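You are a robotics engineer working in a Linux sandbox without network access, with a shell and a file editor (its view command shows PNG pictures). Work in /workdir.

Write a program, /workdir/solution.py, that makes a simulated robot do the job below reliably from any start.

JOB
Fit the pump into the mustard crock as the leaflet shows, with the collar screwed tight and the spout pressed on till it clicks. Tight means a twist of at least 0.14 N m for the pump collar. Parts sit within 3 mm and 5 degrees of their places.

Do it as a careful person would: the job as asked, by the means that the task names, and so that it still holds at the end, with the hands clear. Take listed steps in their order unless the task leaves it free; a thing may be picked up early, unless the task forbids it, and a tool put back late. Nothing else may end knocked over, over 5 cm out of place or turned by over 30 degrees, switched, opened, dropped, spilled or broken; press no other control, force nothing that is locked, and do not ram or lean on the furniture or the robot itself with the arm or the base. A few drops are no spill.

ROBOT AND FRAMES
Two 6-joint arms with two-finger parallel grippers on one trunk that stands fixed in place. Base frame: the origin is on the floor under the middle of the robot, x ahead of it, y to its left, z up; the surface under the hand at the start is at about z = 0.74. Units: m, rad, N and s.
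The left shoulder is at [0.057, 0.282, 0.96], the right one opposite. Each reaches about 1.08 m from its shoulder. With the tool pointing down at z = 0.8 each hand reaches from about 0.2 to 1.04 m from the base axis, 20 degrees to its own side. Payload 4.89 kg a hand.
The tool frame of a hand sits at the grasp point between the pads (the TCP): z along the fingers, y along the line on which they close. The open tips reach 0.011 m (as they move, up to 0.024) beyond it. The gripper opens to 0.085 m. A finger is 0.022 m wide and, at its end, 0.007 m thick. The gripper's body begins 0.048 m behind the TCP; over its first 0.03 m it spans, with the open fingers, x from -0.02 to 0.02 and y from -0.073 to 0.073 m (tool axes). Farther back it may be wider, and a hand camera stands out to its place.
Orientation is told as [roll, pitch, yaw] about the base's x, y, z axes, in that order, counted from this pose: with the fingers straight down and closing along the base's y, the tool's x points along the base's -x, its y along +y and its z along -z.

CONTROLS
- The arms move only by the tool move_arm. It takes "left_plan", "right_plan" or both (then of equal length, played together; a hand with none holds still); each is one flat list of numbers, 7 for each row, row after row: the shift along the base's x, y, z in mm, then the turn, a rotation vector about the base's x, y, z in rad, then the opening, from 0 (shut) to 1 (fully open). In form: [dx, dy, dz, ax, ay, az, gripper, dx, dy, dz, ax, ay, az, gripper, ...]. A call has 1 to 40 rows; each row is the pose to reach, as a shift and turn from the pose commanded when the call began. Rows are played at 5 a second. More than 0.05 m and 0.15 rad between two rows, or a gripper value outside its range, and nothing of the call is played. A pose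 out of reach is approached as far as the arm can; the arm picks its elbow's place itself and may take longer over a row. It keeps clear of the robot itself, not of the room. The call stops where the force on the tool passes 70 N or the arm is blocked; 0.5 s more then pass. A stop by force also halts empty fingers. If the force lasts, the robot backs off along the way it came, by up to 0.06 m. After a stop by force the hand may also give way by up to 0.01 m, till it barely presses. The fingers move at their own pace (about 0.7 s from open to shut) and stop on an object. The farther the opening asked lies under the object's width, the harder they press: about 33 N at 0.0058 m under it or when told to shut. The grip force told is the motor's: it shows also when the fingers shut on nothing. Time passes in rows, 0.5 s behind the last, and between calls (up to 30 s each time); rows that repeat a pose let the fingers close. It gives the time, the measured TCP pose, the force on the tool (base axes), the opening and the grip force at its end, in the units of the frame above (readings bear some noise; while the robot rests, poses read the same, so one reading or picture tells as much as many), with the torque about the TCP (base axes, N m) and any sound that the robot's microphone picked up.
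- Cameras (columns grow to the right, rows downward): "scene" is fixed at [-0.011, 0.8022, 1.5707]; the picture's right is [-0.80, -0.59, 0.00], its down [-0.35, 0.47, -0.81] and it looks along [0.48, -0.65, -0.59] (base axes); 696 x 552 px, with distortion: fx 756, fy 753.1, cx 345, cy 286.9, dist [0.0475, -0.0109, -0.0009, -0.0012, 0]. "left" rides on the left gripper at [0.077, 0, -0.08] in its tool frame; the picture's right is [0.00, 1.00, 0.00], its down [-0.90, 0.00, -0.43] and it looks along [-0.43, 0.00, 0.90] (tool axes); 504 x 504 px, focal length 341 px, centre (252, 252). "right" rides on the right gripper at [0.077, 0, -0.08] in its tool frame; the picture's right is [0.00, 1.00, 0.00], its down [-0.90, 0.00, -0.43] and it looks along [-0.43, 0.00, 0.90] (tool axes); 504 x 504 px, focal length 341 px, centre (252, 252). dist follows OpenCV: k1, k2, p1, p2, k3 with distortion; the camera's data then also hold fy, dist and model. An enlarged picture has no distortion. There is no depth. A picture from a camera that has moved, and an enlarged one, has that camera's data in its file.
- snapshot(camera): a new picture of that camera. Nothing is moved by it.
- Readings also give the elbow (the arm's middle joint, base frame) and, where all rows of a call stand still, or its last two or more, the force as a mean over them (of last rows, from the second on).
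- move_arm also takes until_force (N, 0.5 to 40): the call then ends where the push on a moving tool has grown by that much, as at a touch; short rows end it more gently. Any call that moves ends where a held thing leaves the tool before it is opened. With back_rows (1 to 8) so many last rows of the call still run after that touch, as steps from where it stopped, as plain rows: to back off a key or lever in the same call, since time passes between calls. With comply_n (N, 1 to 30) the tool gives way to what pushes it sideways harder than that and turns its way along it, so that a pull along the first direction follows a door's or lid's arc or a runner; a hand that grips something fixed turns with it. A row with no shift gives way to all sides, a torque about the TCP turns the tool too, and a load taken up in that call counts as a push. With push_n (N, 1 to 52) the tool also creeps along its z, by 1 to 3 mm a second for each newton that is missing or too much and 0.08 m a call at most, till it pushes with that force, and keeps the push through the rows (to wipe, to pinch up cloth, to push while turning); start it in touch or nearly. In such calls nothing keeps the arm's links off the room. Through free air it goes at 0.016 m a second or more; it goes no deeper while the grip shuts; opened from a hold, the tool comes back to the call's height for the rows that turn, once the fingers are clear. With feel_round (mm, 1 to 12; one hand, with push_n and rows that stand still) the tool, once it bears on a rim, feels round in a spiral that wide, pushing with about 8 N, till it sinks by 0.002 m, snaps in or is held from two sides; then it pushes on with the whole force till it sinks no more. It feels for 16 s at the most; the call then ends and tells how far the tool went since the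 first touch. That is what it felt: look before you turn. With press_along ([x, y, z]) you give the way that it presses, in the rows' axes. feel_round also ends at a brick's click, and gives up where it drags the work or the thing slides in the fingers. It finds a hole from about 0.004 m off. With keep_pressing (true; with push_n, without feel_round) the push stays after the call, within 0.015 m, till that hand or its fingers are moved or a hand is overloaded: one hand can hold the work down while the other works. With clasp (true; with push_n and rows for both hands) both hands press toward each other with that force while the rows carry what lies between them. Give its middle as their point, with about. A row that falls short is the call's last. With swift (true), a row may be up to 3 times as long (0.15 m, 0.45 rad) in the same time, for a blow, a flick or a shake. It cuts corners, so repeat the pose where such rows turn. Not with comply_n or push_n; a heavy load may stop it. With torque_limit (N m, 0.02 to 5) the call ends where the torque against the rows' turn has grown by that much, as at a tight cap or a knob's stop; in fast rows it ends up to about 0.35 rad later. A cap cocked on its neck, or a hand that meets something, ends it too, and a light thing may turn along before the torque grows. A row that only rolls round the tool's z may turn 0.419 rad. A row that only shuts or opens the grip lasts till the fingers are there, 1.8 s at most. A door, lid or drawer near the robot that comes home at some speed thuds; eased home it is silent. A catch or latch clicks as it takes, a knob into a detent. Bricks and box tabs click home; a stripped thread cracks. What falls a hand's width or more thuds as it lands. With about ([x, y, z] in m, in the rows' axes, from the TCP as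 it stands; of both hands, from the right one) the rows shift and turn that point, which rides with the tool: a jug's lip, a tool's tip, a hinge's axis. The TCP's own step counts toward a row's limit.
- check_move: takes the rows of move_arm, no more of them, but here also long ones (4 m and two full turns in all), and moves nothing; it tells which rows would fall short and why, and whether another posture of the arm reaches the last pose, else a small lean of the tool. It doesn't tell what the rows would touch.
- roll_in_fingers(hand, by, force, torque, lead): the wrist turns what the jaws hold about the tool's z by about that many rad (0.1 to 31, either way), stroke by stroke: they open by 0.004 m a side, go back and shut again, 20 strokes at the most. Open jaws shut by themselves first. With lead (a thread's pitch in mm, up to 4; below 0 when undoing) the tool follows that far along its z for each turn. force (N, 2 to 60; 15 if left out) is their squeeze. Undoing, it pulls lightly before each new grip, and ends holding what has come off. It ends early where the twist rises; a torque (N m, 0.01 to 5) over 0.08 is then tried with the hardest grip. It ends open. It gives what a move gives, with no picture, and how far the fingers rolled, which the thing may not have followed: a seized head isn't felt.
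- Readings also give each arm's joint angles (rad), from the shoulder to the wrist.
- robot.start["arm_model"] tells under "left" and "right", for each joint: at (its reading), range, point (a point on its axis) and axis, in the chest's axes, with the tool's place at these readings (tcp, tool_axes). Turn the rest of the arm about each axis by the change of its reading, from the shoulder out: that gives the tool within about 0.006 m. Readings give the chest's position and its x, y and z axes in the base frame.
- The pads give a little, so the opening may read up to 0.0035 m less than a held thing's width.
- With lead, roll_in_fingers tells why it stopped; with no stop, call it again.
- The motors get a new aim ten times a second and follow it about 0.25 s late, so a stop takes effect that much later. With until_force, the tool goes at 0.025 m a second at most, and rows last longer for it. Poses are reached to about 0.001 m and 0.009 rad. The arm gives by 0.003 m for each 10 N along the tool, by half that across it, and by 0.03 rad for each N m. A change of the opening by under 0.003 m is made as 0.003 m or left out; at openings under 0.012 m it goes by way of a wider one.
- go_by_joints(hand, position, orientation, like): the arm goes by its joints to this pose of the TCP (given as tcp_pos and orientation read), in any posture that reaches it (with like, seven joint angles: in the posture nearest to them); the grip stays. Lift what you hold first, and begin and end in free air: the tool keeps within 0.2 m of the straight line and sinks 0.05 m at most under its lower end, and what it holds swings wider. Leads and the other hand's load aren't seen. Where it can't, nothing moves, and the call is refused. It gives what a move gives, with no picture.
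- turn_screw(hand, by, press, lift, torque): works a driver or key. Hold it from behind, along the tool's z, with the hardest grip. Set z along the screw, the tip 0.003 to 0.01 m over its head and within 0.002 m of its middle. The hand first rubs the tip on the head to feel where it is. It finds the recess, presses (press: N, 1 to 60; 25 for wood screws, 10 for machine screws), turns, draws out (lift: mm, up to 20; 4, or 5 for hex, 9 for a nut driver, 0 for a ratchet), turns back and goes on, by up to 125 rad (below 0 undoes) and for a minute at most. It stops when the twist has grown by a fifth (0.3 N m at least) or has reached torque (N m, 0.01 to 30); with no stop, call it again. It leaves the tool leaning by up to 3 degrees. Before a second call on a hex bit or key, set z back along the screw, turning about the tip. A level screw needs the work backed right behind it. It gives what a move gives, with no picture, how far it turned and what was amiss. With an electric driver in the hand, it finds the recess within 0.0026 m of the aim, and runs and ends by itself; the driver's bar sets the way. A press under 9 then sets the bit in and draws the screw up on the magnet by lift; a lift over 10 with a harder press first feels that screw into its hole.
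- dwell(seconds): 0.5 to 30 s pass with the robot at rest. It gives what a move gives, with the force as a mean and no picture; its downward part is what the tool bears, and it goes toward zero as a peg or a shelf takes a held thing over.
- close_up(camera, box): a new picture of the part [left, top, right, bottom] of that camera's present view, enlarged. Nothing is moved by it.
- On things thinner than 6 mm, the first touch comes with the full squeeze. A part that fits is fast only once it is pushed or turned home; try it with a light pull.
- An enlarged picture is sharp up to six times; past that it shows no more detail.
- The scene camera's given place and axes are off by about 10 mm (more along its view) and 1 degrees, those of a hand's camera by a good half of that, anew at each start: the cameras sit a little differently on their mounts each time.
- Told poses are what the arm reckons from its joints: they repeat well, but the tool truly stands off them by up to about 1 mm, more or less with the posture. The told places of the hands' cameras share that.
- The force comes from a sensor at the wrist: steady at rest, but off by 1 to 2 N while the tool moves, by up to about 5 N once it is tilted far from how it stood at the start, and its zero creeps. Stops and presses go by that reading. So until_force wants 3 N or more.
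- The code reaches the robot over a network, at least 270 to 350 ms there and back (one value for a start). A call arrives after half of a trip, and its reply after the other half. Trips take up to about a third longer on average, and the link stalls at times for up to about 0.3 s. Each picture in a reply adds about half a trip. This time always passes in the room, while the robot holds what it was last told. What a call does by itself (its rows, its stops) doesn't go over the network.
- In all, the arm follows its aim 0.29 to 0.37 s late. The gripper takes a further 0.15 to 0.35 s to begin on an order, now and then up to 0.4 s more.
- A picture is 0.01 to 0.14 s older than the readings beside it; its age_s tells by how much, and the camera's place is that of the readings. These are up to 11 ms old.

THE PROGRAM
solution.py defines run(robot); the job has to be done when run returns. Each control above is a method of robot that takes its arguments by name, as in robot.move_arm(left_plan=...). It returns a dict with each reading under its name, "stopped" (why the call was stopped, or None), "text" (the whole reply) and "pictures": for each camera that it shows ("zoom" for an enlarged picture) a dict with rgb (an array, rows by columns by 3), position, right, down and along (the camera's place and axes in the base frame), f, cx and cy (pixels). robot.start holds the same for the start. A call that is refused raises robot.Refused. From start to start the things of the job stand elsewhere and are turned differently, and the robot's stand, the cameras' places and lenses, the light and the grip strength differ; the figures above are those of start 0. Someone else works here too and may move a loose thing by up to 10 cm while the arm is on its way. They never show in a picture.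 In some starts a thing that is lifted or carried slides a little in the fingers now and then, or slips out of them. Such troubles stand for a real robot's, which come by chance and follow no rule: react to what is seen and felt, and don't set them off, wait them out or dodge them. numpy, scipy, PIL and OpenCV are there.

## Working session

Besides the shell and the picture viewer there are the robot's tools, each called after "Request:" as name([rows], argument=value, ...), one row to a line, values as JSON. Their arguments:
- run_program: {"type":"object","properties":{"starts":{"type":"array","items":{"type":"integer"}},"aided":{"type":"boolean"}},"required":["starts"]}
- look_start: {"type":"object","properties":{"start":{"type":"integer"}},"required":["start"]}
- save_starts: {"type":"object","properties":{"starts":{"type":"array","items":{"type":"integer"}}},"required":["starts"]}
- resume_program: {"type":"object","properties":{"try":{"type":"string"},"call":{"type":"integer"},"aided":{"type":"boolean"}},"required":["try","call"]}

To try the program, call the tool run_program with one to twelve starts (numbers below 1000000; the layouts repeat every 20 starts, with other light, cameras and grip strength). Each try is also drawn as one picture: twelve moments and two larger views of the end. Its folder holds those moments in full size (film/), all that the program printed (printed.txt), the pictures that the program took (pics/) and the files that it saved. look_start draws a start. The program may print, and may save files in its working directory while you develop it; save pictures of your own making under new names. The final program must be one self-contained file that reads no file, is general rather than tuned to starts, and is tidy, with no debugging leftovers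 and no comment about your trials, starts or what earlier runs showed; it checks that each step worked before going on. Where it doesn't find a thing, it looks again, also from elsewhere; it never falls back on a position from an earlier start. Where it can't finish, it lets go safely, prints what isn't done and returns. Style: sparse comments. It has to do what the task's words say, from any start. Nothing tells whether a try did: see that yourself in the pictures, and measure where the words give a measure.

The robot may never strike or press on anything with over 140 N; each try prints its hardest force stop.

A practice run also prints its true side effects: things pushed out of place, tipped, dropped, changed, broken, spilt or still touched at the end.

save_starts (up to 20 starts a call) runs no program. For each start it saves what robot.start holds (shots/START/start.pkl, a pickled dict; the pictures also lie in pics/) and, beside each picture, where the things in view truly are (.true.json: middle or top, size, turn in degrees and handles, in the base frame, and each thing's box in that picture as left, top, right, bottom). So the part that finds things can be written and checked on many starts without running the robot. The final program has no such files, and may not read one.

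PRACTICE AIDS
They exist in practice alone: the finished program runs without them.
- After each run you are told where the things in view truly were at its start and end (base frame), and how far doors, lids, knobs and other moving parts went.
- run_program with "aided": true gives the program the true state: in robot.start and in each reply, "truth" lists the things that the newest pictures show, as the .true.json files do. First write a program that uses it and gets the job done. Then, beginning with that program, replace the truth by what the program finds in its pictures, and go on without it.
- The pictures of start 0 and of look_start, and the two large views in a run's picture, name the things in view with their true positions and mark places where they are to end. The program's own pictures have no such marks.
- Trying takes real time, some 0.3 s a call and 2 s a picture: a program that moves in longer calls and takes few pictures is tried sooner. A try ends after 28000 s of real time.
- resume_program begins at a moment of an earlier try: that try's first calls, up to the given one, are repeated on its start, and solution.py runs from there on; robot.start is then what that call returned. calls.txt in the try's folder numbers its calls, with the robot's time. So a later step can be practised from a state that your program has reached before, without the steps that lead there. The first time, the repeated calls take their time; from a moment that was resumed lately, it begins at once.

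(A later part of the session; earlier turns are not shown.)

```bash
cd /workdir; cat src/a_geom.py src/b_solids.py src/c_models.py src/d_view.py
```

```text
"""Fits the pump into the mustard crock: barrel, ball, plunger, collar, spout."""
import copy
import functools
import itertools

import cv2
import numpy as np
from scipy import ndimage
from scipy.spatial.transform import Rotation

MM = 0.001
DEG = np.pi / 180
UP = np.array([0.0, 0.0, 1.0])
FINGERS_DOWN = np.diag([-1.0, 1.0, -1.0])
FULL_GAP = 0.085
TABLE_Z = 0.74
MOST_ROWS = 40
PICTURE, FOCAL = 504, 341
WRIST_RADIUS = 0.075
SIDES = {'left': 1, 'right': -1}
CAMERA_AT = np.array([0.077, 0.0, -0.08])
CAMERA_TILT = 25.47 * DEG


class GiveUp(Exception):
    """A step cannot be finished."""


# ---------------------------------------------------------------- poses

def turn(vector):
    return Rotation.from_rotvec(vector).as_matrix()


def turn_of(matrix):
    return Rotation.from_matrix(matrix).as_rotvec()


def yawed(angle):
    return turn(UP * angle)


def unit(vector):
    return vector / (np.linalg.norm(vector, axis=-1, keepdims=True) + 1e-12)


def wrapped(angle):
    return (angle + np.pi) % (2 * np.pi) - np.pi


def heading(vector):
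    return np.arctan2(vector[1], vector[0])


def swing(start, end):
    """Rotation vector of the shortest turn from one direction to another."""
    axis = np.cross(start, end)
    angle = np.arctan2(np.linalg.norm(axis), start @ end)
    if np.linalg.norm(axis) < 1e-9:
        axis = np.cross(start, [0.6, 0.8, 0.01])
    return unit(axis) * angle


def frame(position=(0, 0, 0), axes=np.eye(3)):
    pose = np.eye(4)
    pose[:3, :3], pose[:3, 3] = axes, position
    return pose


def inverse(pose):
    return frame(-pose[:3, :3].T @ pose[:3, 3], pose[:3, :3].T)


def placed(pose, points):
    return np.asarray(points) @ pose[:3, :3].T + pose[:3, 3]


def shifted(pose, shift):
    return frame(pose[:3, 3] + shift, pose[:3, :3])


def twisted(pose, twist, pivot):
    """The pose shifted by twist[:3] and turned by twist[3:] about the pivot."""
    spin = turn(twist[3:])
    return frame(pivot + spin @ (pose[:3, 3] - pivot) + twist[:3], spin @ pose[:3, :3])


def tilt_of(pose):
    return np.arccos(np.clip(pose[2, 2], -1, 1))


def tool_axes(yaw, pitch=0.0):
    return yawed(yaw) @ turn([0, pitch, 0]) @ FINGERS_DOWN


MOUNT = frame(CAMERA_AT, turn([0, -CAMERA_TILT, 0]) @ yawed(np.pi / 2))


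def viewpoint(target, distance, azimuth, elevation):
    """The tool pose from which the hand's camera looks straight at the target (angles in degrees)."""
    axes = tool_axes(azimuth * DEG, (elevation - 90) * DEG + CAMERA_TILT)
    return frame(target - axes @ (distance * MOUNT[:3, 2] + CAMERA_AT), axes)


# ---------------------------------------------------------------- solids

class Lathe:
    """A turned solid. The profile runs from bottom to top in mm: (r, z), with a third
    entry where the corner shows as a line."""

    def __init__(self, profile, colour=None, place=np.eye(4)):
        self.colour, self.place = colour, place
        self.r, self.z = np.array([corner[:2] for corner in profile], float).T * MM
        self.dr, self.dz = np.diff(self.r), np.diff(self.z)
        self.length = np.hypot(self.dr, self.dz)
        self.normal = np.c_[self.dz, -self.dr] / self.length[:, None]
        steps = np.clip(self.r / 9, 1.5 * MM, 4 * MM)
        counts = np.ceil(2 * np.pi * self.r / steps).astype(int)[1:-1]
        self.ring = np.repeat(np.arange(1, len(profile) - 1), counts)
        self.ring_angle = np.concatenate([(np.arange(n) + 0.5) * 2 * np.pi / n for n in counts])
        self.marked = np.array([len(corner) > 2 for corner in profile])[self.ring]
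        counts = np.where(self.dz > 0, self.length // steps[1:], 0).astype(int)
        self.flank = np.repeat(np.arange(len(counts)), counts)
        self.flank_at = np.concatenate([(np.arange(n) + 0.5) / max(n, 1) for n in counts])
        area = np.cumsum((self.r[1:] + self.r[:-1]) * self.length)
        count = int(np.pi * area[-1] / (2.5 * steps.max()) ** 2) + 8
        spot = np.interp((np.arange(count) + 0.5) / count * area[-1], np.r_[0, area], np.arange(len(profile)))
        face, angle = spot.astype(int), np.arange(count) * 2.39996
        self.skin = placed(place, self.on_face(face, spot - face, angle))

    @staticmethod
    def spun(r, z, angle):
        return np.stack([r * np.cos(angle), r * np.sin(angle), z], -1)

    def on_face(self, face, part, angle):
        return self.spun(self.r[face] + part * self.dr[face], self.z[face] + part * self.dz[face], angle)

    def edges(self, eye):
        """Points, tangents and outward normals of the lines seen from eye, and which are outline."""
        eye = placed(inverse(self.place), eye)
        points = self.spun(self.r[self.ring], self.z[self.ring], self.ring_angle)
        normals = [self.spun(*self.normal[self.ring - k].T, self.ring_angle) for k in (0, 1)]
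        facing = [np.sum(normal * (eye - points), 1) > 0 for normal in normals]
        outline = facing[0] != facing[1]
        keep = outline | (self.marked & facing[0])
        tangents = self.spun(1.0, 0 * self.ring_angle, self.ring_angle + np.pi / 2)
        found = [(points[keep], tangents[keep], unit(sum(normals))[keep], outline[keep])]
        face = self.flank
        cosine = (self.r[face] + (eye[2] - self.z[face]) * self.dr[face] / self.dz[face]) / (np.hypot(*eye[:2]) + 1e-9)
        keep = np.abs(cosine) < 0.98
        face = face[keep]
        for side in (1, -1):
            angle = heading(eye) + side * np.arccos(cosine[keep])
            found.append((self.on_face(face, self.flank_at[keep], angle),
                          unit(self.spun(self.dr[face], self.dz[face], angle)),
                          self.spun(*self.normal[face].T, angle), np.ones(len(face), bool)))
        points, tangents, normals, outline = (np.concatenate(column) for column in zip(*found))
        axes = self.place[:3, :3].T
        return placed(self.place, points), tangents @ axes, normals @ axes, outline

    def hides(self, points, eye):
        back = inverse(self.place)
        start = placed(back, points)
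        ray = placed(back, eye) - start
        rise = np.where(np.abs(ray[:, 2:]) < 1e-4, 1e-4, ray[:, 2:])
        t0, t1 = (self.z[:-1] - start[:, 2:]) / rise, self.dz / rise
        x0, y0 = start[:, :1] + t0 * ray[:, :1], start[:, 1:2] + t0 * ray[:, 1:2]
        x1, y1 = t1 * ray[:, :1], t1 * ray[:, 1:2]
        a = x1 * x1 + y1 * y1 - self.dr ** 2 + 1e-18
        b = x0 * x1 + y0 * y1 - self.r[:-1] * self.dr
        square = b * b - a * (x0 * x0 + y0 * y0 - self.r[:-1] ** 2)
        hit = np.zeros(len(start), bool)
        for side in (1, -1):
            s = (side * np.sqrt(np.abs(square)) - b) / a
            t = t0 + s * t1
            hit |= ((square > 0) & (s >= 0) & (s <= 1) & (t > 0) & (t < 1)).any(1)
        return hit

    def distance(self, points):
        """Distance to the solid, taken as a stack of filled cylinders."""
        local = placed(inverse(self.place), points)
        wall = self.dz > 0
        out = np.hypot(local[:, :1], local[:, 1:2]) - np.maximum(self.r[:-1], self.r[1:])[wall]
        over = np.abs(local[:, 2:] - (self.z[:-1] + self.dz / 2)[wall]) - self.dz[wall] / 2
        return (np.hypot(out.clip(0), over.clip(0)) + np.maximum(out, over).clip(None, 0)).min(1)


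class Box:
    """A block given by its spans in mm; lines are the (start, end) pairs that are fitted to pictures."""

    colour = None

    def __init__(self, x, y, z, lines=(), place=np.eye(4)):
        spans = np.sort(np.array([x, y, z], float), 1) * MM
        self.place = place @ frame(spans.mean(1))
        self.half = np.ptp(spans, axis=1) / 2
        ticks = [np.linspace(-half, half, min(int(half / (4 * MM)) + 2, 12)) for half in self.half]
        grid = np.stack(np.meshgrid(*ticks), -1).reshape(-1, 3)
        self.skin = placed(self.place, grid[(np.abs(grid) > self.half - 1e-6).any(1)])
        self.lines = [placed(place, np.array(line) * MM) for line in lines]

    def edges(self, eye):
        found = [(np.zeros((0, 3)), np.zeros((0, 3)))]
        for start, end in self.lines:
            count = int(np.linalg.norm(end - start) / (5 * MM))
            found.append((np.linspace(start, end, count), np.tile(unit(end - start), (count, 1))))
        points, tangents = (np.concatenate(column) for column in zip(*found))
        normals = np.cross(tangents, self.place[:3, 2])
        far = np.sum(normals * (eye - points), 1) < 0
        return points[far], tangents[far], normals[far], far[far]

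    def hides(self, points, eye):
        back = inverse(self.place)
        start = placed(back, points)
        ray = placed(back, eye) - start + 1e-12
        low, high = (-self.half - start) / ray, (self.half - start) / ray
        before_lens = 1 - 0.025 / np.linalg.norm(ray, axis=1)
        return np.minimum(low, high).max(1).clip(0) < np.minimum(np.maximum(low, high).min(1), before_lens)

    def distance(self, points):
        out = np.abs(placed(inverse(self.place), points)) - self.half
        return np.linalg.norm(out.clip(0), axis=1) + out.max(1).clip(None, 0)


class Shape:
    def __init__(self, *solids):
        self.solids = solids
        self.skin = np.concatenate([solid.skin for solid in solids])
        self.middle = (self.skin.min(0) + self.skin.max(0)) / 2
        self.radius = np.linalg.norm(self.skin - self.middle, axis=1).max() + 3 * MM


class Body:
    """A shape at a pose in the base frame."""

    def __init__(self, shape, pose):
        self.shape, self.pose = shape, pose
        self.middle = placed(pose, shape.middle)

    def skin(self):
        return placed(self.pose, self.shape.skin)

    def hides(self, points, eye):
        hidden = np.zeros(len(points), bool)
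        near = np.linalg.norm(np.cross(unit(points - eye), self.middle - eye), axis=1) < self.shape.radius
        if near.any():
            back = inverse(self.pose)
            points, eye = placed(back, points[near]), placed(back, eye)
            hidden[near] = np.any([solid.hides(points, eye) for solid in self.shape.solids], 0)
        return hidden

    def distance(self, points, cap=0.05):
        points = points[np.linalg.norm(points - self.middle, axis=1) < self.shape.radius + cap]
        if not len(points):
            return cap
        points = placed(inverse(self.pose), points)
        return min(cap, *(solid.distance(points).min() for solid in self.shape.solids))

    def edges(self, eye, others=()):
        """Points, tangents, normals and outline flags of the lines that nothing hides from eye."""
        local = placed(inverse(self.pose), eye)
        points, tangents, normals, outline = (
            np.concatenate(column) for column in zip(*(solid.edges(local) for solid in self.shape.solids)))
        axes = self.pose[:3, :3].T
        points, tangents, normals = placed(self.pose, points), tangents @ axes, normals @ axes
        keep = self.shows(points + 0.15 * MM * normals, eye, others)
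        return points[keep], tangents[keep], normals[keep], outline[keep]

    def shows(self, points, eye, others):
        return ~np.any([body.hides(points, eye) for body in (self, *others)], 0)


def tube(start, end, radius, colour):
    start, end = np.array(start, float), np.array(end, float)
    length = np.linalg.norm(end - start)
    place = frame(start * MM, turn(swing(UP, unit(end - start))))
    return Lathe([(0, 0), (radius, 0), (radius, length), (0, length)], colour, place)


def tip_reach(gap):
    """How far the finger tips reach beyond the TCP at this opening."""
    return np.sqrt(0.05715 ** 2 - (gap / 2 - 0.0049) ** 2) - 0.033


@functools.lru_cache(None)
def hand_shape(gap):
    half, tip = gap / 2 / MM, tip_reach(gap) / MM
    boxes = [Box((-20, 20), (-42, 42), (-100, -49)), Box((-57, -31), (-15, 15), (-123, -83)),
             Box((62, 98), (-14, 14), (-118, -83)), Lathe([(0, -210), (39, -210), (39, -100), (0, -100)])]
    for side in (1, -1):
        boxes += [Box((-11, 11), (side * half, side * (half + 7)), (tip - 38, tip)),
                  Box((-9, 9), (side * (half + 7), side * (half + 14)), (tip - 40, tip - 6)),
                  Box((-19, 19), (side * half, side * (half + 33)), (tip - 62, tip - 38)),
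                  Box((-19, 19), (side * half / 2, side * (63 + half * 0.3)), (-96, tip - 62))]
    return Shape(*boxes)


def board_shape():
    corners = np.array([(120, -270), (120, 270), (-120, 270), (-120, -270)], float)
    lines = []
    for start, end in zip(corners, np.roll(corners, -1, 0)):
        inset = 25 * unit(end - start)
        lines.append(([*(start + inset), -1], [*(end - inset), -1]))
    return Shape(Box((-120, 120), (-270, 270), (-12, -1), lines))


# The board's origin is the middle of its top, with x toward the leaflet behind it.
BOARD_THICKNESS = 12 * MM
CUP_SEAT = np.array([-60, 140, 7]) * MM
BOARD = board_shape()
STANDS = Shape(Box((24, 76), (124, 176), (0, 50)), Box((-43, 3), (197, 243), (0, 14)))
CUP = Shape(Lathe([(0, 0), (9.5, 0), (9.5, 9), (0, 9)], place=frame(CUP_SEAT * (1, 1, 0))))
LEAFLET_ROOM = Shape(Box((0, 200), (-340, 340), (0, 305), place=frame((0.127, 0, -0.012), turn([0, 27 * DEG, 0]))))

# Each part's origin is the middle of its foot; the spout's nozzle points along its x.
LINE = True
CROCK = Shape(Lathe([(0, 0), (70, 0), (75.1, 5.2), (75, 78, LINE), (74.6, 80.6), (73.8, 83.4), (72.4, 86.5),
                     (70.5, 89), (66, 91.8), (60, 93.8), (45, 97), (20.5, 100), (20.5, 101.5), (21.7, 103),
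                     (21.6, 113.4), (21, 115, LINE), (17.7, 115, LINE), (16.1, 113, LINE), (16.1, 95), (0, 95)]))
BARREL = Shape(Lathe([(0, 0), (5.5, 0), (7, 1.4), (7, 20), (15.55, 28), (15.55, 91.7), (21.4, 91.7), (21.4, 95.3),
                      (15.3, 95.3), (15.3, 106.6), (14.7, 107.2), (13.1, 107.1, LINE), (13.1, 52), (0, 52)], 'white'))
BALL = Shape(Lathe([(8 * np.sin(a), 8 - 8 * np.cos(a)) for a in np.linspace(0, np.pi, 13)], 'steel'))
PLUNGER = Shape(Lathe([(0, 0), (11, 0), (12, 1), (12, 10.6), (11, 12), (0, 12)], 'black'),
                Lathe([(0, 11), (6, 11), (6, 90.4), (4.6, 92, LINE), (0, 92)]))
COLLAR = Shape(Lathe([(0, 16), (22.5, 16), (22.5, 0, LINE), (27.8, 0), (27.8, 17.5), (26, 20), (20.1, 20),
                      (20.1, 33), (18, 35, LINE), (6.75, 35, LINE), (6.75, 20), (0, 20)], 'black'))
SPOUT = Shape(Lathe([(0, 14), (6.2, 14), (6.2, 2), (8, 0, LINE), (16.1, 0), (16.1, 25), (18.5, 25), (18.5, 28.2),
                     (17.1, 30, LINE), (0, 30)], 'yellow'),
              tube((14, 0, 19), (52, 0, 19), 4.1, 'yellow'), tube((51, 0, 19.5), (62.2, 0, 9.8), 4.1, 'yellow'))


# ---------------------------------------------------------------- pictures

class View:
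    """A hand camera's picture with the camera's pose (x right, y down, z along)."""

    def __init__(self, picture, side, tool, mount, hands):
        self.side, self.tool, self.hands = side, tool, hands
        self.pose = tool @ mount
        self.f, self.centre = picture['f'], np.array([picture['cx'], picture['cy']]) - 0.5
        self.rgb = cv2.GaussianBlur(picture['rgb'].astype(np.float32), (0, 0), 0.8)
        self.size = np.array(self.rgb.shape[1::-1])
        self.layers = {}

    @property
    def eye(self):
        return self.pose[:3, 3]

    def project(self, points):
        local = (points - self.eye) @ self.pose[:3, :3]
        return local[..., :2] / local[..., 2:].clip(0.005) * self.f + self.centre

    def inside(self, pixels, margin=3):
        return ((pixels > margin) & (pixels < self.size - 1 - margin)).all(-1)

    def on_plane(self, pixels, height):
        rays = np.c_[(pixels - self.centre) / self.f, np.ones(len(pixels))] @ self.pose[:3, :3].T
        return self.eye + rays * (height - self.eye[2]) / rays[:, 2:].clip(None, -1e-3)

    def pixel_size(self, point):
        return max((point - self.eye) @ self.pose[:3, 2], 0.02) / self.f

    def lines(self, body, others=()):
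        """The body's visible line points, their pixels, outward image normals and outline flags."""
        points, tangents, normals, outline = body.edges(self.eye, (*self.hands, *others))
        pixels = self.project(points)
        along = unit(self.project(points + 1e-4 * tangents) - pixels)
        across = np.c_[along[:, 1], -along[:, 0]]
        across[np.sum(across * (self.project(points + 1e-4 * normals) - pixels), 1) < 0] *= -1
        keep = self.inside(pixels)
        return points[keep], pixels[keep], across[keep], outline[keep]

    def blue(self):
        if 'blue' not in self.layers:
            red, _, blue = cv2.split(self.rgb)
            self.layers['blue'] = ((blue - red) / (blue + red + 20) / 0.3 + 0.5).clip(0, 1)
        return self.layers['blue']

    def colour(self, name):
        """How much each pixel looks like that stuff, from 0 to 1."""
        if name not in self.layers:
            red, green, blue = cv2.split(np.log(self.rgb + 4))
            light = np.log(self.rgb.mean(2) + 4)
            light -= np.percentile(light, 75)
            if name == 'white':
                found = ramp(red - blue, -0.3, -0.1) * ramp(red - blue, 0.6, 0.35) * ramp(light, -1.1, -0.6)
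            elif name == 'black':
                found = ramp(light, -0.4, -0.9) * ramp(red - blue, 0.8, 0.5) * ramp(red - blue, -0.55, -0.3)
            elif name == 'yellow':
                found = ramp(green - blue - 1.7 * (red - green), 0.15, 0.5) * ramp(red - blue, 0.2, 0.5)
            else:
                found = ramp(self.sparkle(light), 0.012, 0.05)
            self.layers[name] = found.astype(np.float32)
        return self.layers[name]

    def sparkle(self, light):
        """Contrast in all directions at once, as the room's mirror image in the ball has it."""
        scale = 1.1 * MM / self.pixel_size(self.on_plane(self.size[None] / 2, TABLE_Z + 0.03)[0])
        scale = float(np.clip(scale, 1, 12))
        dy, dx = np.gradient(cv2.GaussianBlur(np.exp(light.clip(None, 0.5)), (0, 0), 0.5 * scale) * scale)
        xx, yy, xy = (cv2.GaussianBlur(product, (0, 0), 2.5 * scale) for product in (dx * dx, dy * dy, dx * dy))
        return np.sqrt(((xx + yy) / 2 - np.hypot((xx - yy) / 2, xy)).clip(0))

    def free_of(self, bodies):
        """Mask of the pixels that neither the bodies nor the hands cover."""
        free = np.ones(PICTURE // 4 * PICTURE // 4, bool)
        for body in (*bodies, *self.hands):
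            if body not in self.layers:
                pixels = np.argwhere(np.ones((PICTURE // 4,) * 2))[:, ::-1] * 4 + 1.5
                self.layers[body] = body.hides(self.on_plane(pixels, TABLE_Z), self.eye)
            free &= ~self.layers[body]
        free = cv2.erode(free.reshape(PICTURE // 4, -1).astype(np.float32), np.ones((2, 2)))
        return cv2.resize(free, (PICTURE, PICTURE))

    def grain(self, blur):
        """Thin edges as a field of doubled normal angles; broad streaks cancel out."""
        if blur not in self.layers:
            level = cv2.GaussianBlur(self.rgb.mean(2), (0, 0), 2)[..., None] + 40
            image = self.rgb @ CONTRAST
            dx, dy = (cv2.Sobel(image, cv2.CV_32F, *order) / 4 / level for order in ((1, 0), (0, 1)))
            power = np.sum(dx * dx + dy * dy, 2, keepdims=True)
            field = np.dstack([np.sum(dx * dx - dy * dy, 2), np.sum(2 * dx * dy, 2)]) / (power + 0.15 ** 2)
            field = cv2.GaussianBlur(field, (0, 0), blur) - cv2.GaussianBlur(field, (0, 0), 3 * blur + 3)
            self.layers[blur] = field * np.hypot(1, blur / 1.5)
        return self.layers[blur]

    def edge_offsets(self, pixels, across, reach, bluer=0):
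        """Distance to the best edge across each line point, and the edge's weight (0: none).
        With bluer (1 or -1) only edges count that have the board's blue outside or inside."""
        steps = np.arange(-np.ceil(reach) - 1.5, np.ceil(reach) + 1.6, 0.5)
        along = np.c_[-across[:, 1], across[:, 0]]
        grid = pixels[:, None] + across[:, None] * steps[:, None]
        image = self.blue() if bluer else self.rgb
        profile = sum(sampled(image, (grid + k * along[:, None]).clip(0, PICTURE - 1)) for k in (-1.5, 0, 1.5)) / 3
        change = profile[:, 2:] - profile[:, :-2]
        if bluer:
            strength = (0.3 * bluer * change).clip(0) * (profile.max(1, keepdims=True) > 0.6)
        else:
            strength = np.linalg.norm(change @ CONTRAST, axis=2) / (profile.mean((1, 2))[:, None] + 40)
        left, middle, right = strength[:, :-2], strength[:, 1:-1], strength[:, 2:]
        weight = ((middle >= left) & (middle > right)) * middle ** 2 / (middle ** 2 + 0.03 ** 2)
        best = np.argmax(weight * middle ** 0.3 * np.exp(-(steps[2:-2] / reach) ** 2), 1)
        left, middle, right, weight = (a[np.arange(len(best)), best] for a in (left, middle, right, weight))
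        fine = (0.25 * (left - right) / np.minimum(left - 2 * middle + right, -1e-9)).clip(-0.25, 0.25)
        return steps[2:-2][best] + fine, weight


# Brightness and two colour differences; colour counts more, as shadows and wood grain have little.
CONTRAST = np.array([[1 / 3, 1 / 3, 1 / 3], [0.7, 0, -0.7], [-0.7, 1.4, -0.7]], np.float32).T


def ramp(value, zero, one):
    return ((value - zero) / (one - zero)).clip(0, 1)


def sampled(image, pixels):
    """The image at a two-dimensional array of pixels; zero outside of it."""
    return cv2.remap(image, pixels.astype(np.float32), None, cv2.INTER_LINEAR)


def doubled(across):
    return np.c_[across[:, 0] ** 2 - across[:, 1] ** 2, 2 * across[:, 0] * across[:, 1]]


def edge_equations(view, body, others, reach, by_blue=False):
    """For each line point: its place, the way in which a shift moves it across its line in the
    picture, the offset (m) of the edge found there, and a robust weight."""
    points, pixels, across, outline = view.lines(body, others)
    if len(points) < 4:
        return np.zeros((0, 3)), np.zeros((0, 3)), np.zeros(0), np.zeros(0), np.zeros(0)
    scale = view.pixel_size(body.middle)
    reach = float(np.clip(reach / scale, 1.5, 40))
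    offset, weight = view.edge_offsets(pixels, across, reach, by_blue * (-1 if body.shape is BOARD else 1))
    depth = (points - view.eye) @ view.pose[:3, 2]
    slope = np.c_[across * view.f, -np.sum(across * (pixels - view.centre), 1)] / depth[:, None]
    return points, scale * slope @ view.pose[:3, :3].T, scale * offset, weight / (1 + (2.5 * offset / reach) ** 2), outline


def twist_rows(points, slope, pivot):
    return np.c_[slope, np.cross(points - pivot, slope)]
```

```bash
cd /workdir; cat src/e_fit.py src/f_find.py
```

```text
# ---------------------------------------------------------------- fitting shapes to pictures

VIEW_SLACK = np.array([0.3 * MM] * 3 + [0.03 * DEG] * 3)
MOUNT_SLACK = np.array([8 * MM] * 3 + [0.8 * DEG] * 3)
JOINT_SLACK = np.array([2, 2, 0.5, 0, 0, 0]) * MM
SWELL = 0.15 * MM
SURE = 0.55


def adjust(views, bodies, slacks, reaches, others=(), mounts=None, by_blue=False, joined=0):
    """Lays the bodies' lines on the pictures' edges. A slack tells how far a body may be from its
    given pose (shift, then turn); the first bodies, as many as are joined, may also shift as one.
    Each view's pose gives a little, and with mounts, so do those."""
    sides = sorted(mounts or ())
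    slack = np.concatenate([*slacks, *[VIEW_SLACK] * len(views), *[MOUNT_SLACK] * len(sides)])
    spread = np.diag(slack ** 2)
    spread[:6 * joined, :6 * joined] += np.tile(np.diag(JOINT_SLACK ** 2), (joined, joined))
    prior = np.linalg.inv(spread)
    state = np.zeros(len(slack))
    blocks = state.reshape(-1, 6)
    bases = [view.tool @ mounts[view.side] if sides else view.pose for view in views]
    for view, base in zip(views, bases):
        view.pose = base
    for reach in reaches:
        matrix, vector = prior.copy(), -prior @ state
        for v, view in enumerate(views):
            for b, body in enumerate(bodies):
                around = [other for other in (*bodies, *others) if other is not body]
                points, slope, offset, weight, outline = edge_equations(view, body, around, reach * MM, by_blue)
                rows = np.zeros((len(points), len(blocks), 6))
                rows[:, b] = twist_rows(points, slope, body.middle)
                camera = -twist_rows(placed(inverse(view.pose), points), slope @ view.pose[:3, :3], 0)
                rows[:, len(bodies) + v] = camera
                if sides:
                    rows[:, sides.index(view.side) - len(sides)] = camera
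                rows = rows.reshape(len(points), len(slack))
                weight = weight / np.hypot(0.25 * MM, 0.6 * view.pixel_size(body.middle)) ** 2
                # An outline may look a little swollen all round; that says nothing about its distance.
                swell = weight * outline
                weighted = rows.T * weight - np.outer(swell @ rows, swell) / (swell.sum() + SWELL ** -2)
                matrix += weighted @ rows
                vector += weighted @ offset
        step = np.linalg.solve(matrix, vector)
        state += step
        bodies = [Body(body.shape, twisted(body.pose, twist, body.middle))
                  for body, twist in zip(bodies, step.reshape(-1, 6))]
        for v, view in enumerate(views):
            shared = blocks[sides.index(view.side) - len(sides)] if sides else np.zeros(6)
            view.pose = bases[v] @ motion(shared) @ motion(blocks[len(bodies) + v])
    for side in sides:
        mounts[side] = mounts[side] @ motion(blocks[sides.index(side) - len(sides)])
    return bodies


def motion(twist):
    return frame(twist[:3], turn(twist[3:]))


def edge_share(views, body, others):
    """The share of the body's visible lines that lie on edges in the pictures."""
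    found = total = 0
    for view in views:
        _, pixels, across, _ = view.lines(body, others)
        if len(pixels) >= 4:
            reach = 1.2 + 0.5 * MM / view.pixel_size(body.middle)
            offset, weight = view.edge_offsets(pixels, across, 2 * reach)
            found, total = found + np.sum(weight * (np.abs(offset) < reach)), total + len(pixels)
    return found / (total + 5)


def colour_share(views, colour, points, others):
    """How well each of a two-dimensional array of points has the colour in the pictures that show it."""
    found = total = 0
    for view in views:
        free = view.free_of(others)
        both = sampled(np.dstack([free * view.colour(colour), free]), view.project(points))
        found, total = found + both[..., 0], total + both[..., 1]
    return found / (total + 0.3)


def fitted(views, body, slack, reaches, others):
    """Fits one body and leaves the views' poses as they are."""
    return adjust([copy.copy(view) for view in views], [body], [slack], reaches, others)[0]


def best_shift(views, body, shifts, others):
    """Of the shifted bodies, the one whose lines run best along edges, after its score."""
    score, count = np.zeros(len(shifts)), 5
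    for view in views:
        points, _, across, _ = view.lines(body, others)
        if len(points):
            grain = view.grain(max(1.5, round(1.2 * MM / view.pixel_size(body.middle))))
            score += np.sum(sampled(grain, view.project(points + shifts[:, None])) * doubled(across), (1, 2))
            count += len(points)
    return score.max() / count, Body(body.shape, shifted(body.pose, shifts[score.argmax()]))


# ---------------------------------------------------------------- the parts

class Grip:
    """A part's pose in the tool's frame, and the width that the jaws close on."""

    def __init__(self, pose, width, contact):
        self.pose, self.width, self.contact = pose, width, contact


def grips(point, width, lean, depth, forward=0, turns=range(0, 360, 15), axis=UP):
    """Grips across a round length of a part (mm, degrees). The tool leans away from that axis; the
    point lies that deep behind the finger tips, and that far forward on the pads."""
    point, width, axis = np.array(point) * MM, width * MM, np.array(axis, float)
    found = []
    for angle, sign in itertools.product(turns, (1, -1) if lean % 180 else (1,)):
        closing = turn(axis * angle * DEG) @ (0, 1, 0)
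        along = turn(closing * sign * lean * DEG) @ -axis
        contact = point - forward * MM * unit(along * (along @ axis) - axis)
        tool = frame(contact - (tip_reach(width) - depth * MM) * along,
                     np.column_stack([np.cross(closing, along), closing, along]))
        found.append(Grip(inverse(tool), width, point))
    return found


class Part:
    """A loose part. Rests are the (roll, pitch) in degrees in which it may lie about. It goes in at
    the top of its guide and that deep below it, and may be let go up to leeway short of that (mm)."""

    def __init__(self, name, shape, guide, depth, leeway, rests, grips):
        self.name, self.shape, self.guide, self.grips = name, shape, guide, grips
        self.depth, self.leeway = depth * MM, leeway * MM
        coloured = [solid for solid in shape.solids if solid.colour]
        self.colour = coloured[0].colour
        self.coat = np.concatenate([solid.skin for solid in coloured])
        self.spots = self.coat[::len(self.coat) // 40 + 1]
        self.rests = rests

    def resting_axes(self):
        for roll, pitch in self.rests:
            yaws = [0] if self.shape is not SPOUT and pitch % 180 == 0 else np.arange(0, 360, 7.5)
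            yield Rotation.from_euler('xyz', [(roll, pitch, yaw) for yaw in yaws], True).as_matrix()

    def slack(self, shift, height, tilt, yaw=0):
        spin = [1e-3] * 3 if self.shape is BALL else [tilt, tilt, max(tilt, yaw)]
        return np.r_[np.array([shift, shift, height]) * MM, np.array(spin) * DEG]


BESIDE_NOZZLE = (0, 15, -15, 30, -30, 180, 165, 195, 150, 210)
PARTS = {part.name: part for part in (
    Part('barrel', BARREL, 'crock', 91.7, 36, [(0, 0), (0, 85), (0, 180)],
         grips((0, 0, 102.5), 30.6, 0, 5) + grips((0, 0, 103), 30.6, 20, 4.5, 4)
         + grips((0, 0, 76), 31, 90, 11) + grips((0, 0, 72), 31, 70, 9, 2)),
    Part('ball', BALL, 'barrel', 0, 3, [(0, 0)], grips((0, 0, 8), 16, 0, 4.7) + grips((0, 0, 8), 16, 25, 3.5, 7)),
    Part('plunger', PLUNGER, 'barrel', 55, 25, [(0, 0), (0, 94.3), (0, 180)],
         grips((0, 0, 82), 12, 0, 14) + grips((0, 0, 80), 12, 25, 10) + grips((0, 0, 82), 12, 55, 3.6, -7)
         + grips((0, 0, 79), 12, 72, 3.6, -6) + grips((0, 0, 73), 12, 90, 4.6)
         + grips((0, 0, 60), 12, 90, 5.5) + grips((0, 0, 47), 12, 90, 6.5)),
    Part('collar', COLLAR, 'plunger', 56.3, 7, [(0, 0), (0, 90), (0, 180), (0, 20)],
         grips((0, 0, 11), 55, 0, 7) + grips((0, 0, 13), 55, 22, 6, 2) + grips((0, 0, 14), 55, 45, 8)
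         + grips((0, 0, 12), 55, 70, 10)),
    Part('spout', SPOUT, 'plunger', 13, 5,
         [(0, 0), (180, 0), (86, 10), (-86, 10), (40, 5), (-40, 5), (0, 30), (0, -30),
          (86, -45), (-86, -45), (0, -86)],
         grips((0, 0, 26.6), 36.5, 0, 15, 0, BESIDE_NOZZLE) + grips((0, 0, 26.6), 36.5, 25, 10, 0, BESIDE_NOZZLE)
         + grips((0, 0, 26.6), 36.5, 50, 10, 0, (0, 180))
         + grips((35, 0, 19), 8.2, 90, 4, 0, range(0, 180, 10), (1, 0, 0))))}


# ---------------------------------------------------------------- finding a part

def square_grid(reach, step):
    ticks = np.arange(-reach, reach + step / 2, step)
    return np.array([(x, y, 0) for x in ticks for y in ticks])


def likely_places(part, views, room, count=4):
    """Where the pictures agree best on the part's colour."""
    board = room.things['board'].pose
    grid = np.stack(np.meshgrid(np.arange(-0.36, 0.2, 0.004), np.arange(-0.5, 0.5, 0.004), [0]), -1)[:, :, 0]
    grid = placed(board, grid) * (1, 1, 0)
    size = np.ptp(part.spots, axis=0)
    heights = room.table_z + np.arange(0.006, size.max() + BOARD_THICKNESS, 0.008 + size.max() / 20)
    score = sum(colour_share(views, part.colour, grid + UP * z, room.blockers(part.name)) ** 3 for z in heights)
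    score = cv2.GaussianBlur(score, (0, 0), size.min() / 0.016)
    score *= 1 - 0.8 * (placed(inverse(board), grid)[..., 0] > 0.14)
    peaks = (score == ndimage.maximum_filter(score, 9)) & (score > 0.05)
    return grid[peaks][np.argsort(-score[peaks])[:count]]


def poses_at(part, place, views, room):
    """The resting poses near the place that suit the pictures best."""
    others = room.occluders(part.name)
    shifts, nudges, ranked = square_grid(0.012, 0.004), square_grid(0.004, 0.002), []
    levels = {room.level_at(place + shift, part) for shift in square_grid(0.02, 0.02)}
    for rest, level in itertools.product(part.resting_axes(), levels):
        poses = [frame(place - (axes @ part.spots.mean(0)) * (1, 1, 0)
                       + UP * (level - (part.shape.skin @ axes[2]).min()), axes) for axes in rest]
        points = np.array([placed(pose, part.spots) for pose in poses])[:, None] + shifts[:, None]
        shares = colour_share(views, part.colour, points.reshape(len(poses), -1, 3), room.blockers(part.name))
        shares = shares.reshape(points.shape[:3]).mean(2)
        scored = []
        for k in np.argsort(-shares.max(1))[:None if part.shape is PLUNGER else 4]:
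            body = Body(part.shape, shifted(poses[k], shifts[shares[k].argmax()]))
            score, body = best_shift(views, body, nudges, others)
            scored.append((score + 0.3 * shares[k].max(), body))
        ranked.append(max(scored, key=first))
    return [body for _, body in sorted(ranked, key=first, reverse=True)[:4]]


def first(pair):
    return pair[0]


def match(part, body, views, room):
    """How surely the pictures show the part there, from 0 to 1."""
    others, points = room.occluders(part.name), placed(body.pose, part.coat)
    found, total = 4, 6
    for view in views:
        seen = body.shows(points + MM * unit(view.eye - points), view.eye, (*view.hands, *others))
        pixels = view.project(points)
        pixels = pixels[seen & view.inside(pixels)]
        if len(pixels):
            found += sampled(view.colour(part.colour), 0.75 * pixels[None] + 0.25 * pixels.mean(0)).sum()
            total += len(pixels)
    return np.cbrt(found / total * edge_share(views, body, others) ** 2)


def settled(part, body, room):
    """Lays the body exactly in a resting pose that it is near to, and on what is under it."""
    axes, tilt = body.pose[:3, :3], tilt_of(body.pose)
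    if part.shape is not SPOUT:
        tilt = next((pitch * DEG for _, pitch in part.rests if abs(pitch * DEG - tilt) < 2.5 * DEG), tilt)
        axes = yawed(heading(axes[:, 2]) * (tilt > 0)) @ turn([0, tilt, 0])
    elif tilt < 2.5 * DEG:
        axes = yawed(heading(axes[:, 0]))
    pose = frame(body.middle - axes @ part.shape.middle, axes)
    lowest = min(placed(pose, part.shape.skin), key=lambda point: point[2])
    over = lowest[2] - room.level_at(lowest, part)
    return Body(part.shape, shifted(pose, -UP * over * (abs(over) < (9 if part.shape is BALL else 3.5) * MM)))


def alike(body, known):
    return (body.shape is known.shape and np.linalg.norm(body.middle - known.middle) < 0.01
            and body.pose[:3, 2] @ known.pose[:3, 2] > 0.95)


def find(part, views, room):
    """The part as the pictures show it, or None."""
    found = [(SURE, None)]
    for place in likely_places(part, views, room):
        spot = place + UP * (room.table_z + 0.02)
        near = [view for view in views if view.inside(view.project(spot), 10)
                and room.things['crock'].shows(spot[None], view.eye, view.hands)[0]]
        near = sorted(near, key=lambda view: view.pixel_size(spot))[:6]
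        for body in poses_at(part, place, near, room) if len(near) > 1 else ():
            slack = part.slack(5, 0.1 if part.shape is BALL else 3, 6)
            body = fitted(near, body, slack, (5, 4, 3, 2.5, 2, 1.5), room.occluders(part.name))
            doubtful = any(alike(body, known) for known in room.false_sightings)
            if not doubtful and room.things['leaflet'].distance(body.middle[None]) > 0:
                found.append((match(part, body, near, room), body))
        if max(found, key=first)[0] > 0.75:
            break
    body = max(found, key=first)[1]
    return body and settled(part, body, room)


def best_of(part, options, shifts, views, room):
    """The option that shows best once it is shifted and fitted; in doubt the first, unshifted."""
    others = room.occluders(part.name)
    scored = sorted((best_shift(views, option, shifts, others) for option in options), key=first, reverse=True)
    slack = part.slack(1 if part.shape is BALL else 4, 4, 4, 8)
    bodies = [fitted(views, body, slack, (4, 3, 2, 1.5), others)
              for body in (options[0], *(body for _, body in scored[:3]))]
    shown = np.array([sum(len(view.lines(body, others)[0]) for view in views) for body in bodies])
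    swung = np.array([np.linalg.norm(swing(body.pose[:3, 2], options[0].pose[:3, 2])) for body in bodies])
    scores = [match(part, body, views, room) for body in bodies] * np.sqrt(shown / (shown.max() + 1)) - 0.1 * swung
    scores[0] += 0.03
    return bodies[scores.argmax()]
```

```bash
cd /workdir; cat src/k_chain.py src/m_arms.py src/n_room.py src/o_survey.py src/p_plan.py
```

```text
# ---------------------------------------------------------------- arms

class Chain:
    """Kinematics of one arm, for trying out paths before they are run."""

    def __init__(self, model, chest):
        self.live = [i for i, axis in enumerate(model['axis']) if any(axis)]
        self.zero = np.array(model['at'])[self.live]
        self.limits = np.array(model['range'])[self.live]
        self.points = placed(chest, np.array(model['point'])[self.live])
        self.axes = unit(np.array(model['axis'])[self.live] @ chest[:3, :3].T)
        self.tool = chest @ frame(model['tcp'], turn(turn_of(np.array(model['tool_axes']).T)))

    def forward(self, joints):
        spins = turn(self.axes * (joints - self.zero)[:, None])
        pose, points, axes = np.eye(4), [], []
        for spin, point, axis in zip(spins, self.points, self.axes):
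            points.append(placed(pose, point))
            axes.append(pose[:3, :3] @ axis)
            pose = pose @ frame(point - spin @ point, spin)
        return pose @ self.tool, np.array(points), np.array(axes)

    def follow(self, poses, joints):
        """Joint angles and wrist points along the poses; None if the arm can't follow."""
        wrists = []
        for goal in poses:
            before = joints
            for _ in range(8):
                pose, points, axes = self.forward(joints)
                error = np.r_[goal[:3, 3] - pose[:3, 3], turn_of(goal[:3, :3] @ pose[:3, :3].T)]
                if np.abs(error).max() < 0.002:
                    break
                jacobian = np.vstack([np.cross(axes, pose[:3, 3] - points).T, axes.T])
                joints = joints + np.linalg.solve(jacobian.T @ jacobian + 1e-5 * np.eye(6), jacobian.T @ error)
            else:
                return None
            room = np.minimum(joints - self.limits[:, 0], self.limits[:, 1] - joints)
            straight = abs(np.sin(joints[4])) < 0.25 or joints[2] < 0.3
            if room.min() < 0.06 or straight or np.abs(joints - before).max() > 0.6:
                return None
            wrists.append(points[3:])
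        return joints, np.array(wrists)


def between(start, end, step=0.04, turn_step=0.13, extra_turns=0):
    """Poses on the straight line to end; the roll about the tool's z may go the long way round."""
    shift = end[:3, 3] - start[:3, 3]
    lean = swing(start[:3, 2], end[:3, 2])
    rest = (turn(lean) @ start[:3, :3]).T @ end[:3, :3]
    roll = heading(rest[:, 0]) + 2 * np.pi * extra_turns
    count = int(max(np.linalg.norm(shift) / step, np.hypot(np.linalg.norm(lean), roll) / turn_step)) + 1
    return [frame(start[:3, 3] + shift * s, turn(lean * s) @ start[:3, :3] @ yawed(roll * s))
            for s in np.arange(1, count + 1) / count]


def rows_of(start, poses, opening):
    rows, last = [], np.zeros(3)
    for pose in poses:
        vector = turn_of(pose[:3, :3] @ start[:3, :3].T)
        last = min((vector + k * 2 * np.pi * unit(vector) for k in (0, -1, 1)),
                   key=lambda option: np.linalg.norm(option - last))
        rows += [*(pose[:3, 3] - start[:3, 3]) / MM, *last, opening]
    return [float(value) for value in rows]


class Arms:
    """The robot's calls, with the newest readings."""

    def __init__(self, robot):
        self.robot, self.reading = robot, robot.start
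        chest = frame(robot.start['chest position'], np.array(robot.start['chest axes']).T)
        self.chains = {side: Chain(robot.start['arm_model'][side], chest) for side in SIDES}
        self.sounds = ''
        self.mounts = dict.fromkeys(SIDES, MOUNT)
        self.openings = {side: self.gap(side) for side in SIDES}

    def call(self, name, **arguments):
        reply = getattr(self.robot, name)(**arguments)
        self.reading = {**self.reading, **reply}
        self.sounds += str(reply.get('heard') or '')
        return reply

    def tool(self, side):
        axes = Rotation.from_euler('xyz', self.reading[side + '_orientation']).as_matrix()
        return frame(self.reading[side + '_tcp_pos'], axes @ FINGERS_DOWN)

    def gap(self, side):
        return float(np.clip(self.reading[side + '_finger_gap'], 0, FULL_GAP))

    def joints(self, side):
        return np.array(self.reading[side + '_joint angles'])[self.chains[side].live]

    def hand(self, side):
        return Body(hand_shape(round(self.gap(side), 3)), self.tool(side))

    def play(self, side, poses, opening=None, **options):
        """Runs the tool through the poses; tells why it stopped early, if it did."""
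        if opening is not None:
            self.openings[side] = opening
        start = self.tool(side)
        for row in range(0, len(poses), MOST_ROWS):
            batch = poses[row:row + MOST_ROWS]
            plan = rows_of(start, batch, min(self.openings[side] / FULL_GAP, 1))
            stopped = self.call('move_arm', **{side + '_plan': plan}, **options)['stopped']
            if stopped:
                return stopped
            start = batch[-1]
        return None

    def travel(self, side, poses, opening=None):
        self.play(side, poses + poses[-1:], opening)
        return np.linalg.norm(self.tool(side)[:3, 3] - poses[-1][:3, 3]) < 0.01

    def line(self, side, goal, step=0.03, **options):
        return self.play(side, between(self.tool(side), goal, step), **options)

    def jaws(self, side, opening):
        self.play(side, [self.tool(side)] * 3, opening)

    def in_reach(self, side, poses):
        stride = len(poses) // (MOST_ROWS - 1) + 1
        plan = rows_of(self.tool(side), poses[stride - 1::stride] + poses[-1:], min(self.openings[side] / FULL_GAP, 1))
        try:
            return 'fall short' not in self.robot.check_move(**{side + '_plan': plan})['text']
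        except self.robot.Refused:
            return False

    def look(self, side, points=None):
        """A picture from the hand's camera, enlarged round the points if there are any."""
        if points is None:
            picture = self.call('snapshot', camera=side)['pictures'][side]
        else:
            local = placed(inverse(self.tool(side) @ self.mounts[side]), points)
            pixels = (local[:, :2] / local[:, 2:].clip(0.02) * FOCAL + PICTURE / 2).clip(0, PICTURE)
            half = int(np.clip(np.ptp(pixels, axis=0).max() / 2 + 12, PICTURE / 10, PICTURE / 2))
            middle = ((pixels.min(0) + pixels.max(0)) / 2).clip(half, PICTURE - half).astype(int)
            box = [int(edge) for edge in (*middle - half, *middle + half)]
            picture = self.call('close_up', camera=side, box=box)['pictures']['zoom']
        return View(picture, side, self.tool(side), self.mounts[side], [self.hand(each) for each in SIDES])


# ---------------------------------------------------------------- getting about

class Room:
    """What is known to stand on the table, and ways round it."""

    def __init__(self, arms):
        self.arms = arms
        self.things = {}
        self.false_sightings = []
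        self.table_z = TABLE_Z

    def set_board(self, pose):
        for name, shape in (('board', BOARD), ('stands', STANDS), ('cup', CUP), ('leaflet', LEAFLET_ROOM)):
            self.things[name] = Body(shape, pose)

    def level_at(self, point, part):
        """The height of what the part would stand on there."""
        x, y, _ = placed(inverse(self.things['board'].pose), point)
        if part.shape is BALL and np.hypot(x - CUP_SEAT[0], y - CUP_SEAT[1]) < 8 * MM:
            return self.table_z + BOARD_THICKNESS + CUP_SEAT[2]
        return self.table_z + BOARD_THICKNESS * (abs(x) < 0.12 and abs(y) < 0.27)

    def bodies(self, *without):
        return [body for name, body in self.things.items() if name not in without]

    def occluders(self, *without):
        return self.bodies('leaflet', *without)

    def blockers(self, *without):
        return self.bodies('leaflet', 'board', 'cup', *without)

    def clearance(self, points, poses, *without):
        """The least distance to the room of tool-frame points carried through the poses."""
        points = np.concatenate([placed(pose, points) for pose in poses])
        return min(points[:, 2].min() - self.table_z, *(body.distance(points) for body in self.bodies(*without)), 1)

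    def follows(self, side, poses, joints):
        """The joints at the end of the poses, if the arm gets there with its wrist clear."""
        result = self.arms.chains[side].follow(poses, joints)
        if result is None:
            return None
        wrists = result[1].reshape(-1, 3)
        gaps = [wrists[:, 2].min() - self.table_z, *(body.distance(wrists, 0.1) for body in self.bodies())]
        return result[0] if min(gaps) > WRIST_RADIUS else None

    def routes(self, side, start, goal, joints, points, *without):
        """Ways from start to goal that keep the points clear, each with the joints at its end."""
        margin = min(0.02, self.clearance(points, [start, goal], *without) - 2 * MM)
        lowest = max(start[2, 3], goal[2, 3])
        for height in (None, *(max(lowest, self.table_z + rise) for rise in (0.2, 0.28, 0.36))):
            stops = [start, goal]
            if height:
                stops[1:1] = [shifted(pose, UP * (height - pose[2, 3])) for pose in stops]
            for extra_turns in (0, 1, -1):
                poses = [pose for k, pair in enumerate(zip(stops, stops[1:]))
                         for pose in between(*pair, extra_turns=extra_turns * (2 * k + 2 == len(stops)))]
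                if margin > 0 and self.clearance(points, poses, *without) >= margin:
                    end = self.follows(side, poses, joints)
                    if end is not None:
                        yield poses, end
                elif not extra_turns:
                    break

    def go(self, side, goal, opening=FULL_GAP):
        """Takes the empty hand to the goal; False if there is no way."""
        points = hand_shape(round(opening, 3)).skin
        if self.clearance(points, [self.arms.tool(side)]) < 3 * MM:
            self.arms.line(side, backed(self.arms.tool(side)), 0.005, until_force=8)
        for poses, _ in self.routes(side, self.arms.tool(side), goal, self.arms.joints(side), points):
            if self.arms.in_reach(side, poses):
                return self.arms.travel(side, poses, opening)
        return False

    def park(self, side):
        spot = np.array([0.45, 0.42 * SIDES[side], self.table_z + 0.36])
        if np.linalg.norm(self.arms.tool(side)[:3, 3] - spot) > 0.01:
            any(self.go(side, frame(spot, tool_axes(yaw))) for yaw in (0, -SIDES[side], SIDES[side]))

    def visit(self, side, goal, opening=FULL_GAP):
        self.park(other(side))
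        return self.go(side, goal, opening)

    def views(self, side, aims):
        """Pictures from those of the (target, distance, azimuth, elevation) that the hand gets to."""
        self.park(other(side))
        return [self.arms.look(side) for aim in aims if self.go(side, viewpoint(*aim))]


def other(side):
    return 'right' if side == 'left' else 'left'


# ---------------------------------------------------------------- the first look round

def board_in(views):
    """The board's pose from the blue in the pictures; None unless all of it shows."""
    points = []
    for view in views:
        count, labels, stats, _ = cv2.connectedComponentsWithStats(
            cv2.erode((view.blue() > 0.65).astype(np.uint8), np.ones((5, 5), np.uint8)))
        for label in range(1, count):
            if stats[label, cv2.CC_STAT_AREA] > 1500:
                pixels = np.argwhere(labels == label)[::5, ::-1]
                points.append(view.on_plane(pixels, TABLE_Z + BOARD_THICKNESS)[:, :2])
    if not points:
        return None
    middle, size, angle = cv2.minAreaRect(np.concatenate(points).astype(np.float32))
    if np.abs(np.sort(size) - (0.24, 0.54)).max() > 0.06:
        return None
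    yaw = wrapped(2 * (angle + 90 * (size[0] > size[1])) * DEG) / 2
    return frame((*middle, TABLE_Z + BOARD_THICKNESS), yawed(yaw))


def survey(room):
    """Finds the board and the crock, and how each camera sits on its hand. Returns the pictures."""
    arms, views = room.arms, []
    for ahead, aside in ((0.57, 0.17), (0.57, 0.36), (0.7, 0.05), (0.45, 0.2)):
        for side, sign in SIDES.items():
            views += room.views(side, [((ahead, aside * sign, TABLE_Z), 0.44, 0, 90)])
        board = board_in(views)
        if board is not None:
            break
    else:
        raise GiveUp('the board was not found')
    room.set_board(board)
    room.things['crock'] = Body(CROCK, board)
    for side in reversed(SIDES):
        sign = SIDES[side]
        flank, middle = placed(board, [(-0.03, 0.18 * sign, 0.01), (-0.02, 0.03 * sign, 0.06)])
        views += room.views(side, [(flank, 0.38, -80 * sign, 55), (middle, 0.32, -80 * sign, 40),
                                   (middle, 0.3, -150 * sign, 65), (middle, 0.3, 0, 90),
                                   (middle, 0.3, 70 * sign, 65), ((flank + middle) / 2, 0.34, 0, 48)])
    slack = np.array([0.02, 0.02, 0.005, 1e-5, 1e-5, 0.05])
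    bodies, stands = [room.things['crock'], room.things['board']], [room.things['stands']]
    bodies = adjust(views, bodies, [slack] * 2, (30, 25, 20, 12, 8, 5, 4), stands, arms.mounts, by_blue=True)
    stands = [Body(STANDS, bodies[1].pose)]
    crock, board = adjust(views, bodies, [slack] * 2, (3, 2.5, 2, 2, 1.5, 1.5), stands, arms.mounts)
    room.set_board(board.pose)
    room.things['crock'] = crock
    room.table_z = crock.pose[2, 3] - BOARD_THICKNESS
    return views


# ---------------------------------------------------------------- choosing a grip

APPROACH = 0.06
HOVER = 0.045
TOPS = {'crock': 0.115, 'barrel': 0.1071, 'plunger': 0.092}


def backed(tool, distance=APPROACH):
    return shifted(tool, -distance * tool[:3, 2])


def lean_of(tool):
    return np.pi - tilt_of(tool)


def angle_between(pose, goal):
    return np.linalg.norm(turn_of(goal[:3, :3] @ pose[:3, :3].T))


def mouth_of(part, room):
    return placed(room.things[part.guide].pose, UP * TOPS[part.guide])


def seat_of(part, room):
    seat = mouth_of(part, room) - UP * part.depth
    if part.shape is COLLAR:
        seat[:2] = room.things['crock'].pose[:2, 3]
    return seat


def shortfall(part, grip, seated_tool, room):
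    """How far above its seat the part is when the hand can go no deeper."""
    points = hand_shape(round(grip.width, 3)).skin
    for rise in np.arange(0, 0.06, 0.002):
        if room.clearance(points, [shifted(seated_tool, UP * rise)], part.name) > 1.5 * MM:
            return rise
    return np.inf


def loaded(part, grip):
    """The points of the hand and of what it holds, in the tool's frame."""
    return np.concatenate([hand_shape(round(grip.width, 3)).skin, placed(grip.pose, part.shape.skin)])


def lifted(part, grip, grasp, room):
    """The tool's pose once the part is drawn straight up out of its surroundings."""
    for rise in (0.05, 0.08, 0.11, 0.14):
        tool = shifted(grasp, UP * rise)
        if room.clearance(loaded(part, grip), [tool], part.name) > 4 * MM:
            break
    return tool


def ranked_grips(part, room):
    """(side, grip, opening) for the grips that have room, the best first."""
    body, ranked = room.things[part.name], []
    aside = placed(inverse(room.things['board'].pose), body.middle)[1]
    for grip in part.grips:
        grasp = body.pose @ inverse(grip.pose)
        if lean_of(grasp) > 58 * DEG:
            continue
        shut = room.clearance(hand_shape(round(grip.width, 3)).skin, [grasp], part.name)
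        options = []
        for play in (0.02, 0.012, 0.007) if shut > 0.8 * MM else ():
            way = [backed(grasp, distance) for distance in (0, 0.015, 0.035, APPROACH)]
            gap = min(shut, room.clearance(hand_shape(round(grip.width + play, 3)).skin, way, part.name))
            if gap > 0.8 * MM:
                options.append((3 * MM / gap + 4 * MM / play, grip.width + play))
        for side, sign in SIDES.items() if options else ():
            cost = (min(options)[0] + lean_of(grasp) + 0.7 * lean_of(inverse(grip.pose)) + 40 * grip.contact[0]
                    - 10 * grip.contact[2]
                    + 0.2 * angle_between(grasp, frame(axes=FINGERS_DOWN)) - 4 * sign * np.clip(aside, -0.15, 0.15))
            ranked.append((cost, side, grip, min(options)[1]))
    return [entry[1:] for entry in sorted(ranked, key=first)]


def seated_tools(part, grip, grasp, front, room):
    """The tool's poses with the part in its seat, the best first."""
    tools = []
    for yaw in np.arange(-180, 180, 15) * DEG:
        tool = frame(seat_of(part, room), yawed(front + yaw)) @ inverse(grip.pose)
        cost = 0.3 * angle_between(tool, grasp) + angle_between(tool, frame(axes=FINGERS_DOWN))
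        tools.append((cost + tool[0, 2] * 0.6 + 1.5 * abs(yaw) * (part.shape is SPOUT), tool))
    return [tool for _, tool in sorted(tools, key=first)]


def plan_placing(part, side, grip, start, joints, front, room, before=()):
    """A way on which the arm brings the held part over its seat and can then lower it; or None."""
    for seated in seated_tools(part, grip, start, front, room)[:14]:
        short = shortfall(part, grip, seated, room)
        if short > part.leeway:
            continue
        hover, release = shifted(seated, UP * (part.depth + HOVER)), shifted(seated, UP * short)
        placing = between(hover, release) + between(release, backed(release))
        for way, end in itertools.islice(room.routes(side, start, hover, joints, loaded(part, grip), part.name), 1):
            if room.follows(side, placing, end) is not None and room.arms.in_reach(side, [*before, *way, *placing]):
                return way
    return None


def plan_picking(part, front, room):
    """(side, grip, opening, way to the part) for a grip with which the arm can also place it; or None."""
    arms = room.arms
    for side, grip, opening in ranked_grips(part, room)[:40]:
        grasp = room.things[part.name].pose @ inverse(grip.pose)
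        raised = lifted(part, grip, grasp, room)
        picking = between(backed(grasp), grasp) + between(grasp, raised)
        points = hand_shape(round(opening, 3)).skin
        for way, joints in room.routes(side, arms.tool(side), backed(grasp), arms.joints(side), points):
            joints = room.follows(side, picking, joints)
            if joints is not None and arms.in_reach(side, way + picking):
                if plan_placing(part, side, grip, raised, joints, front, room, way + picking):
                    return side, grip, opening, way
                break
    return None
```

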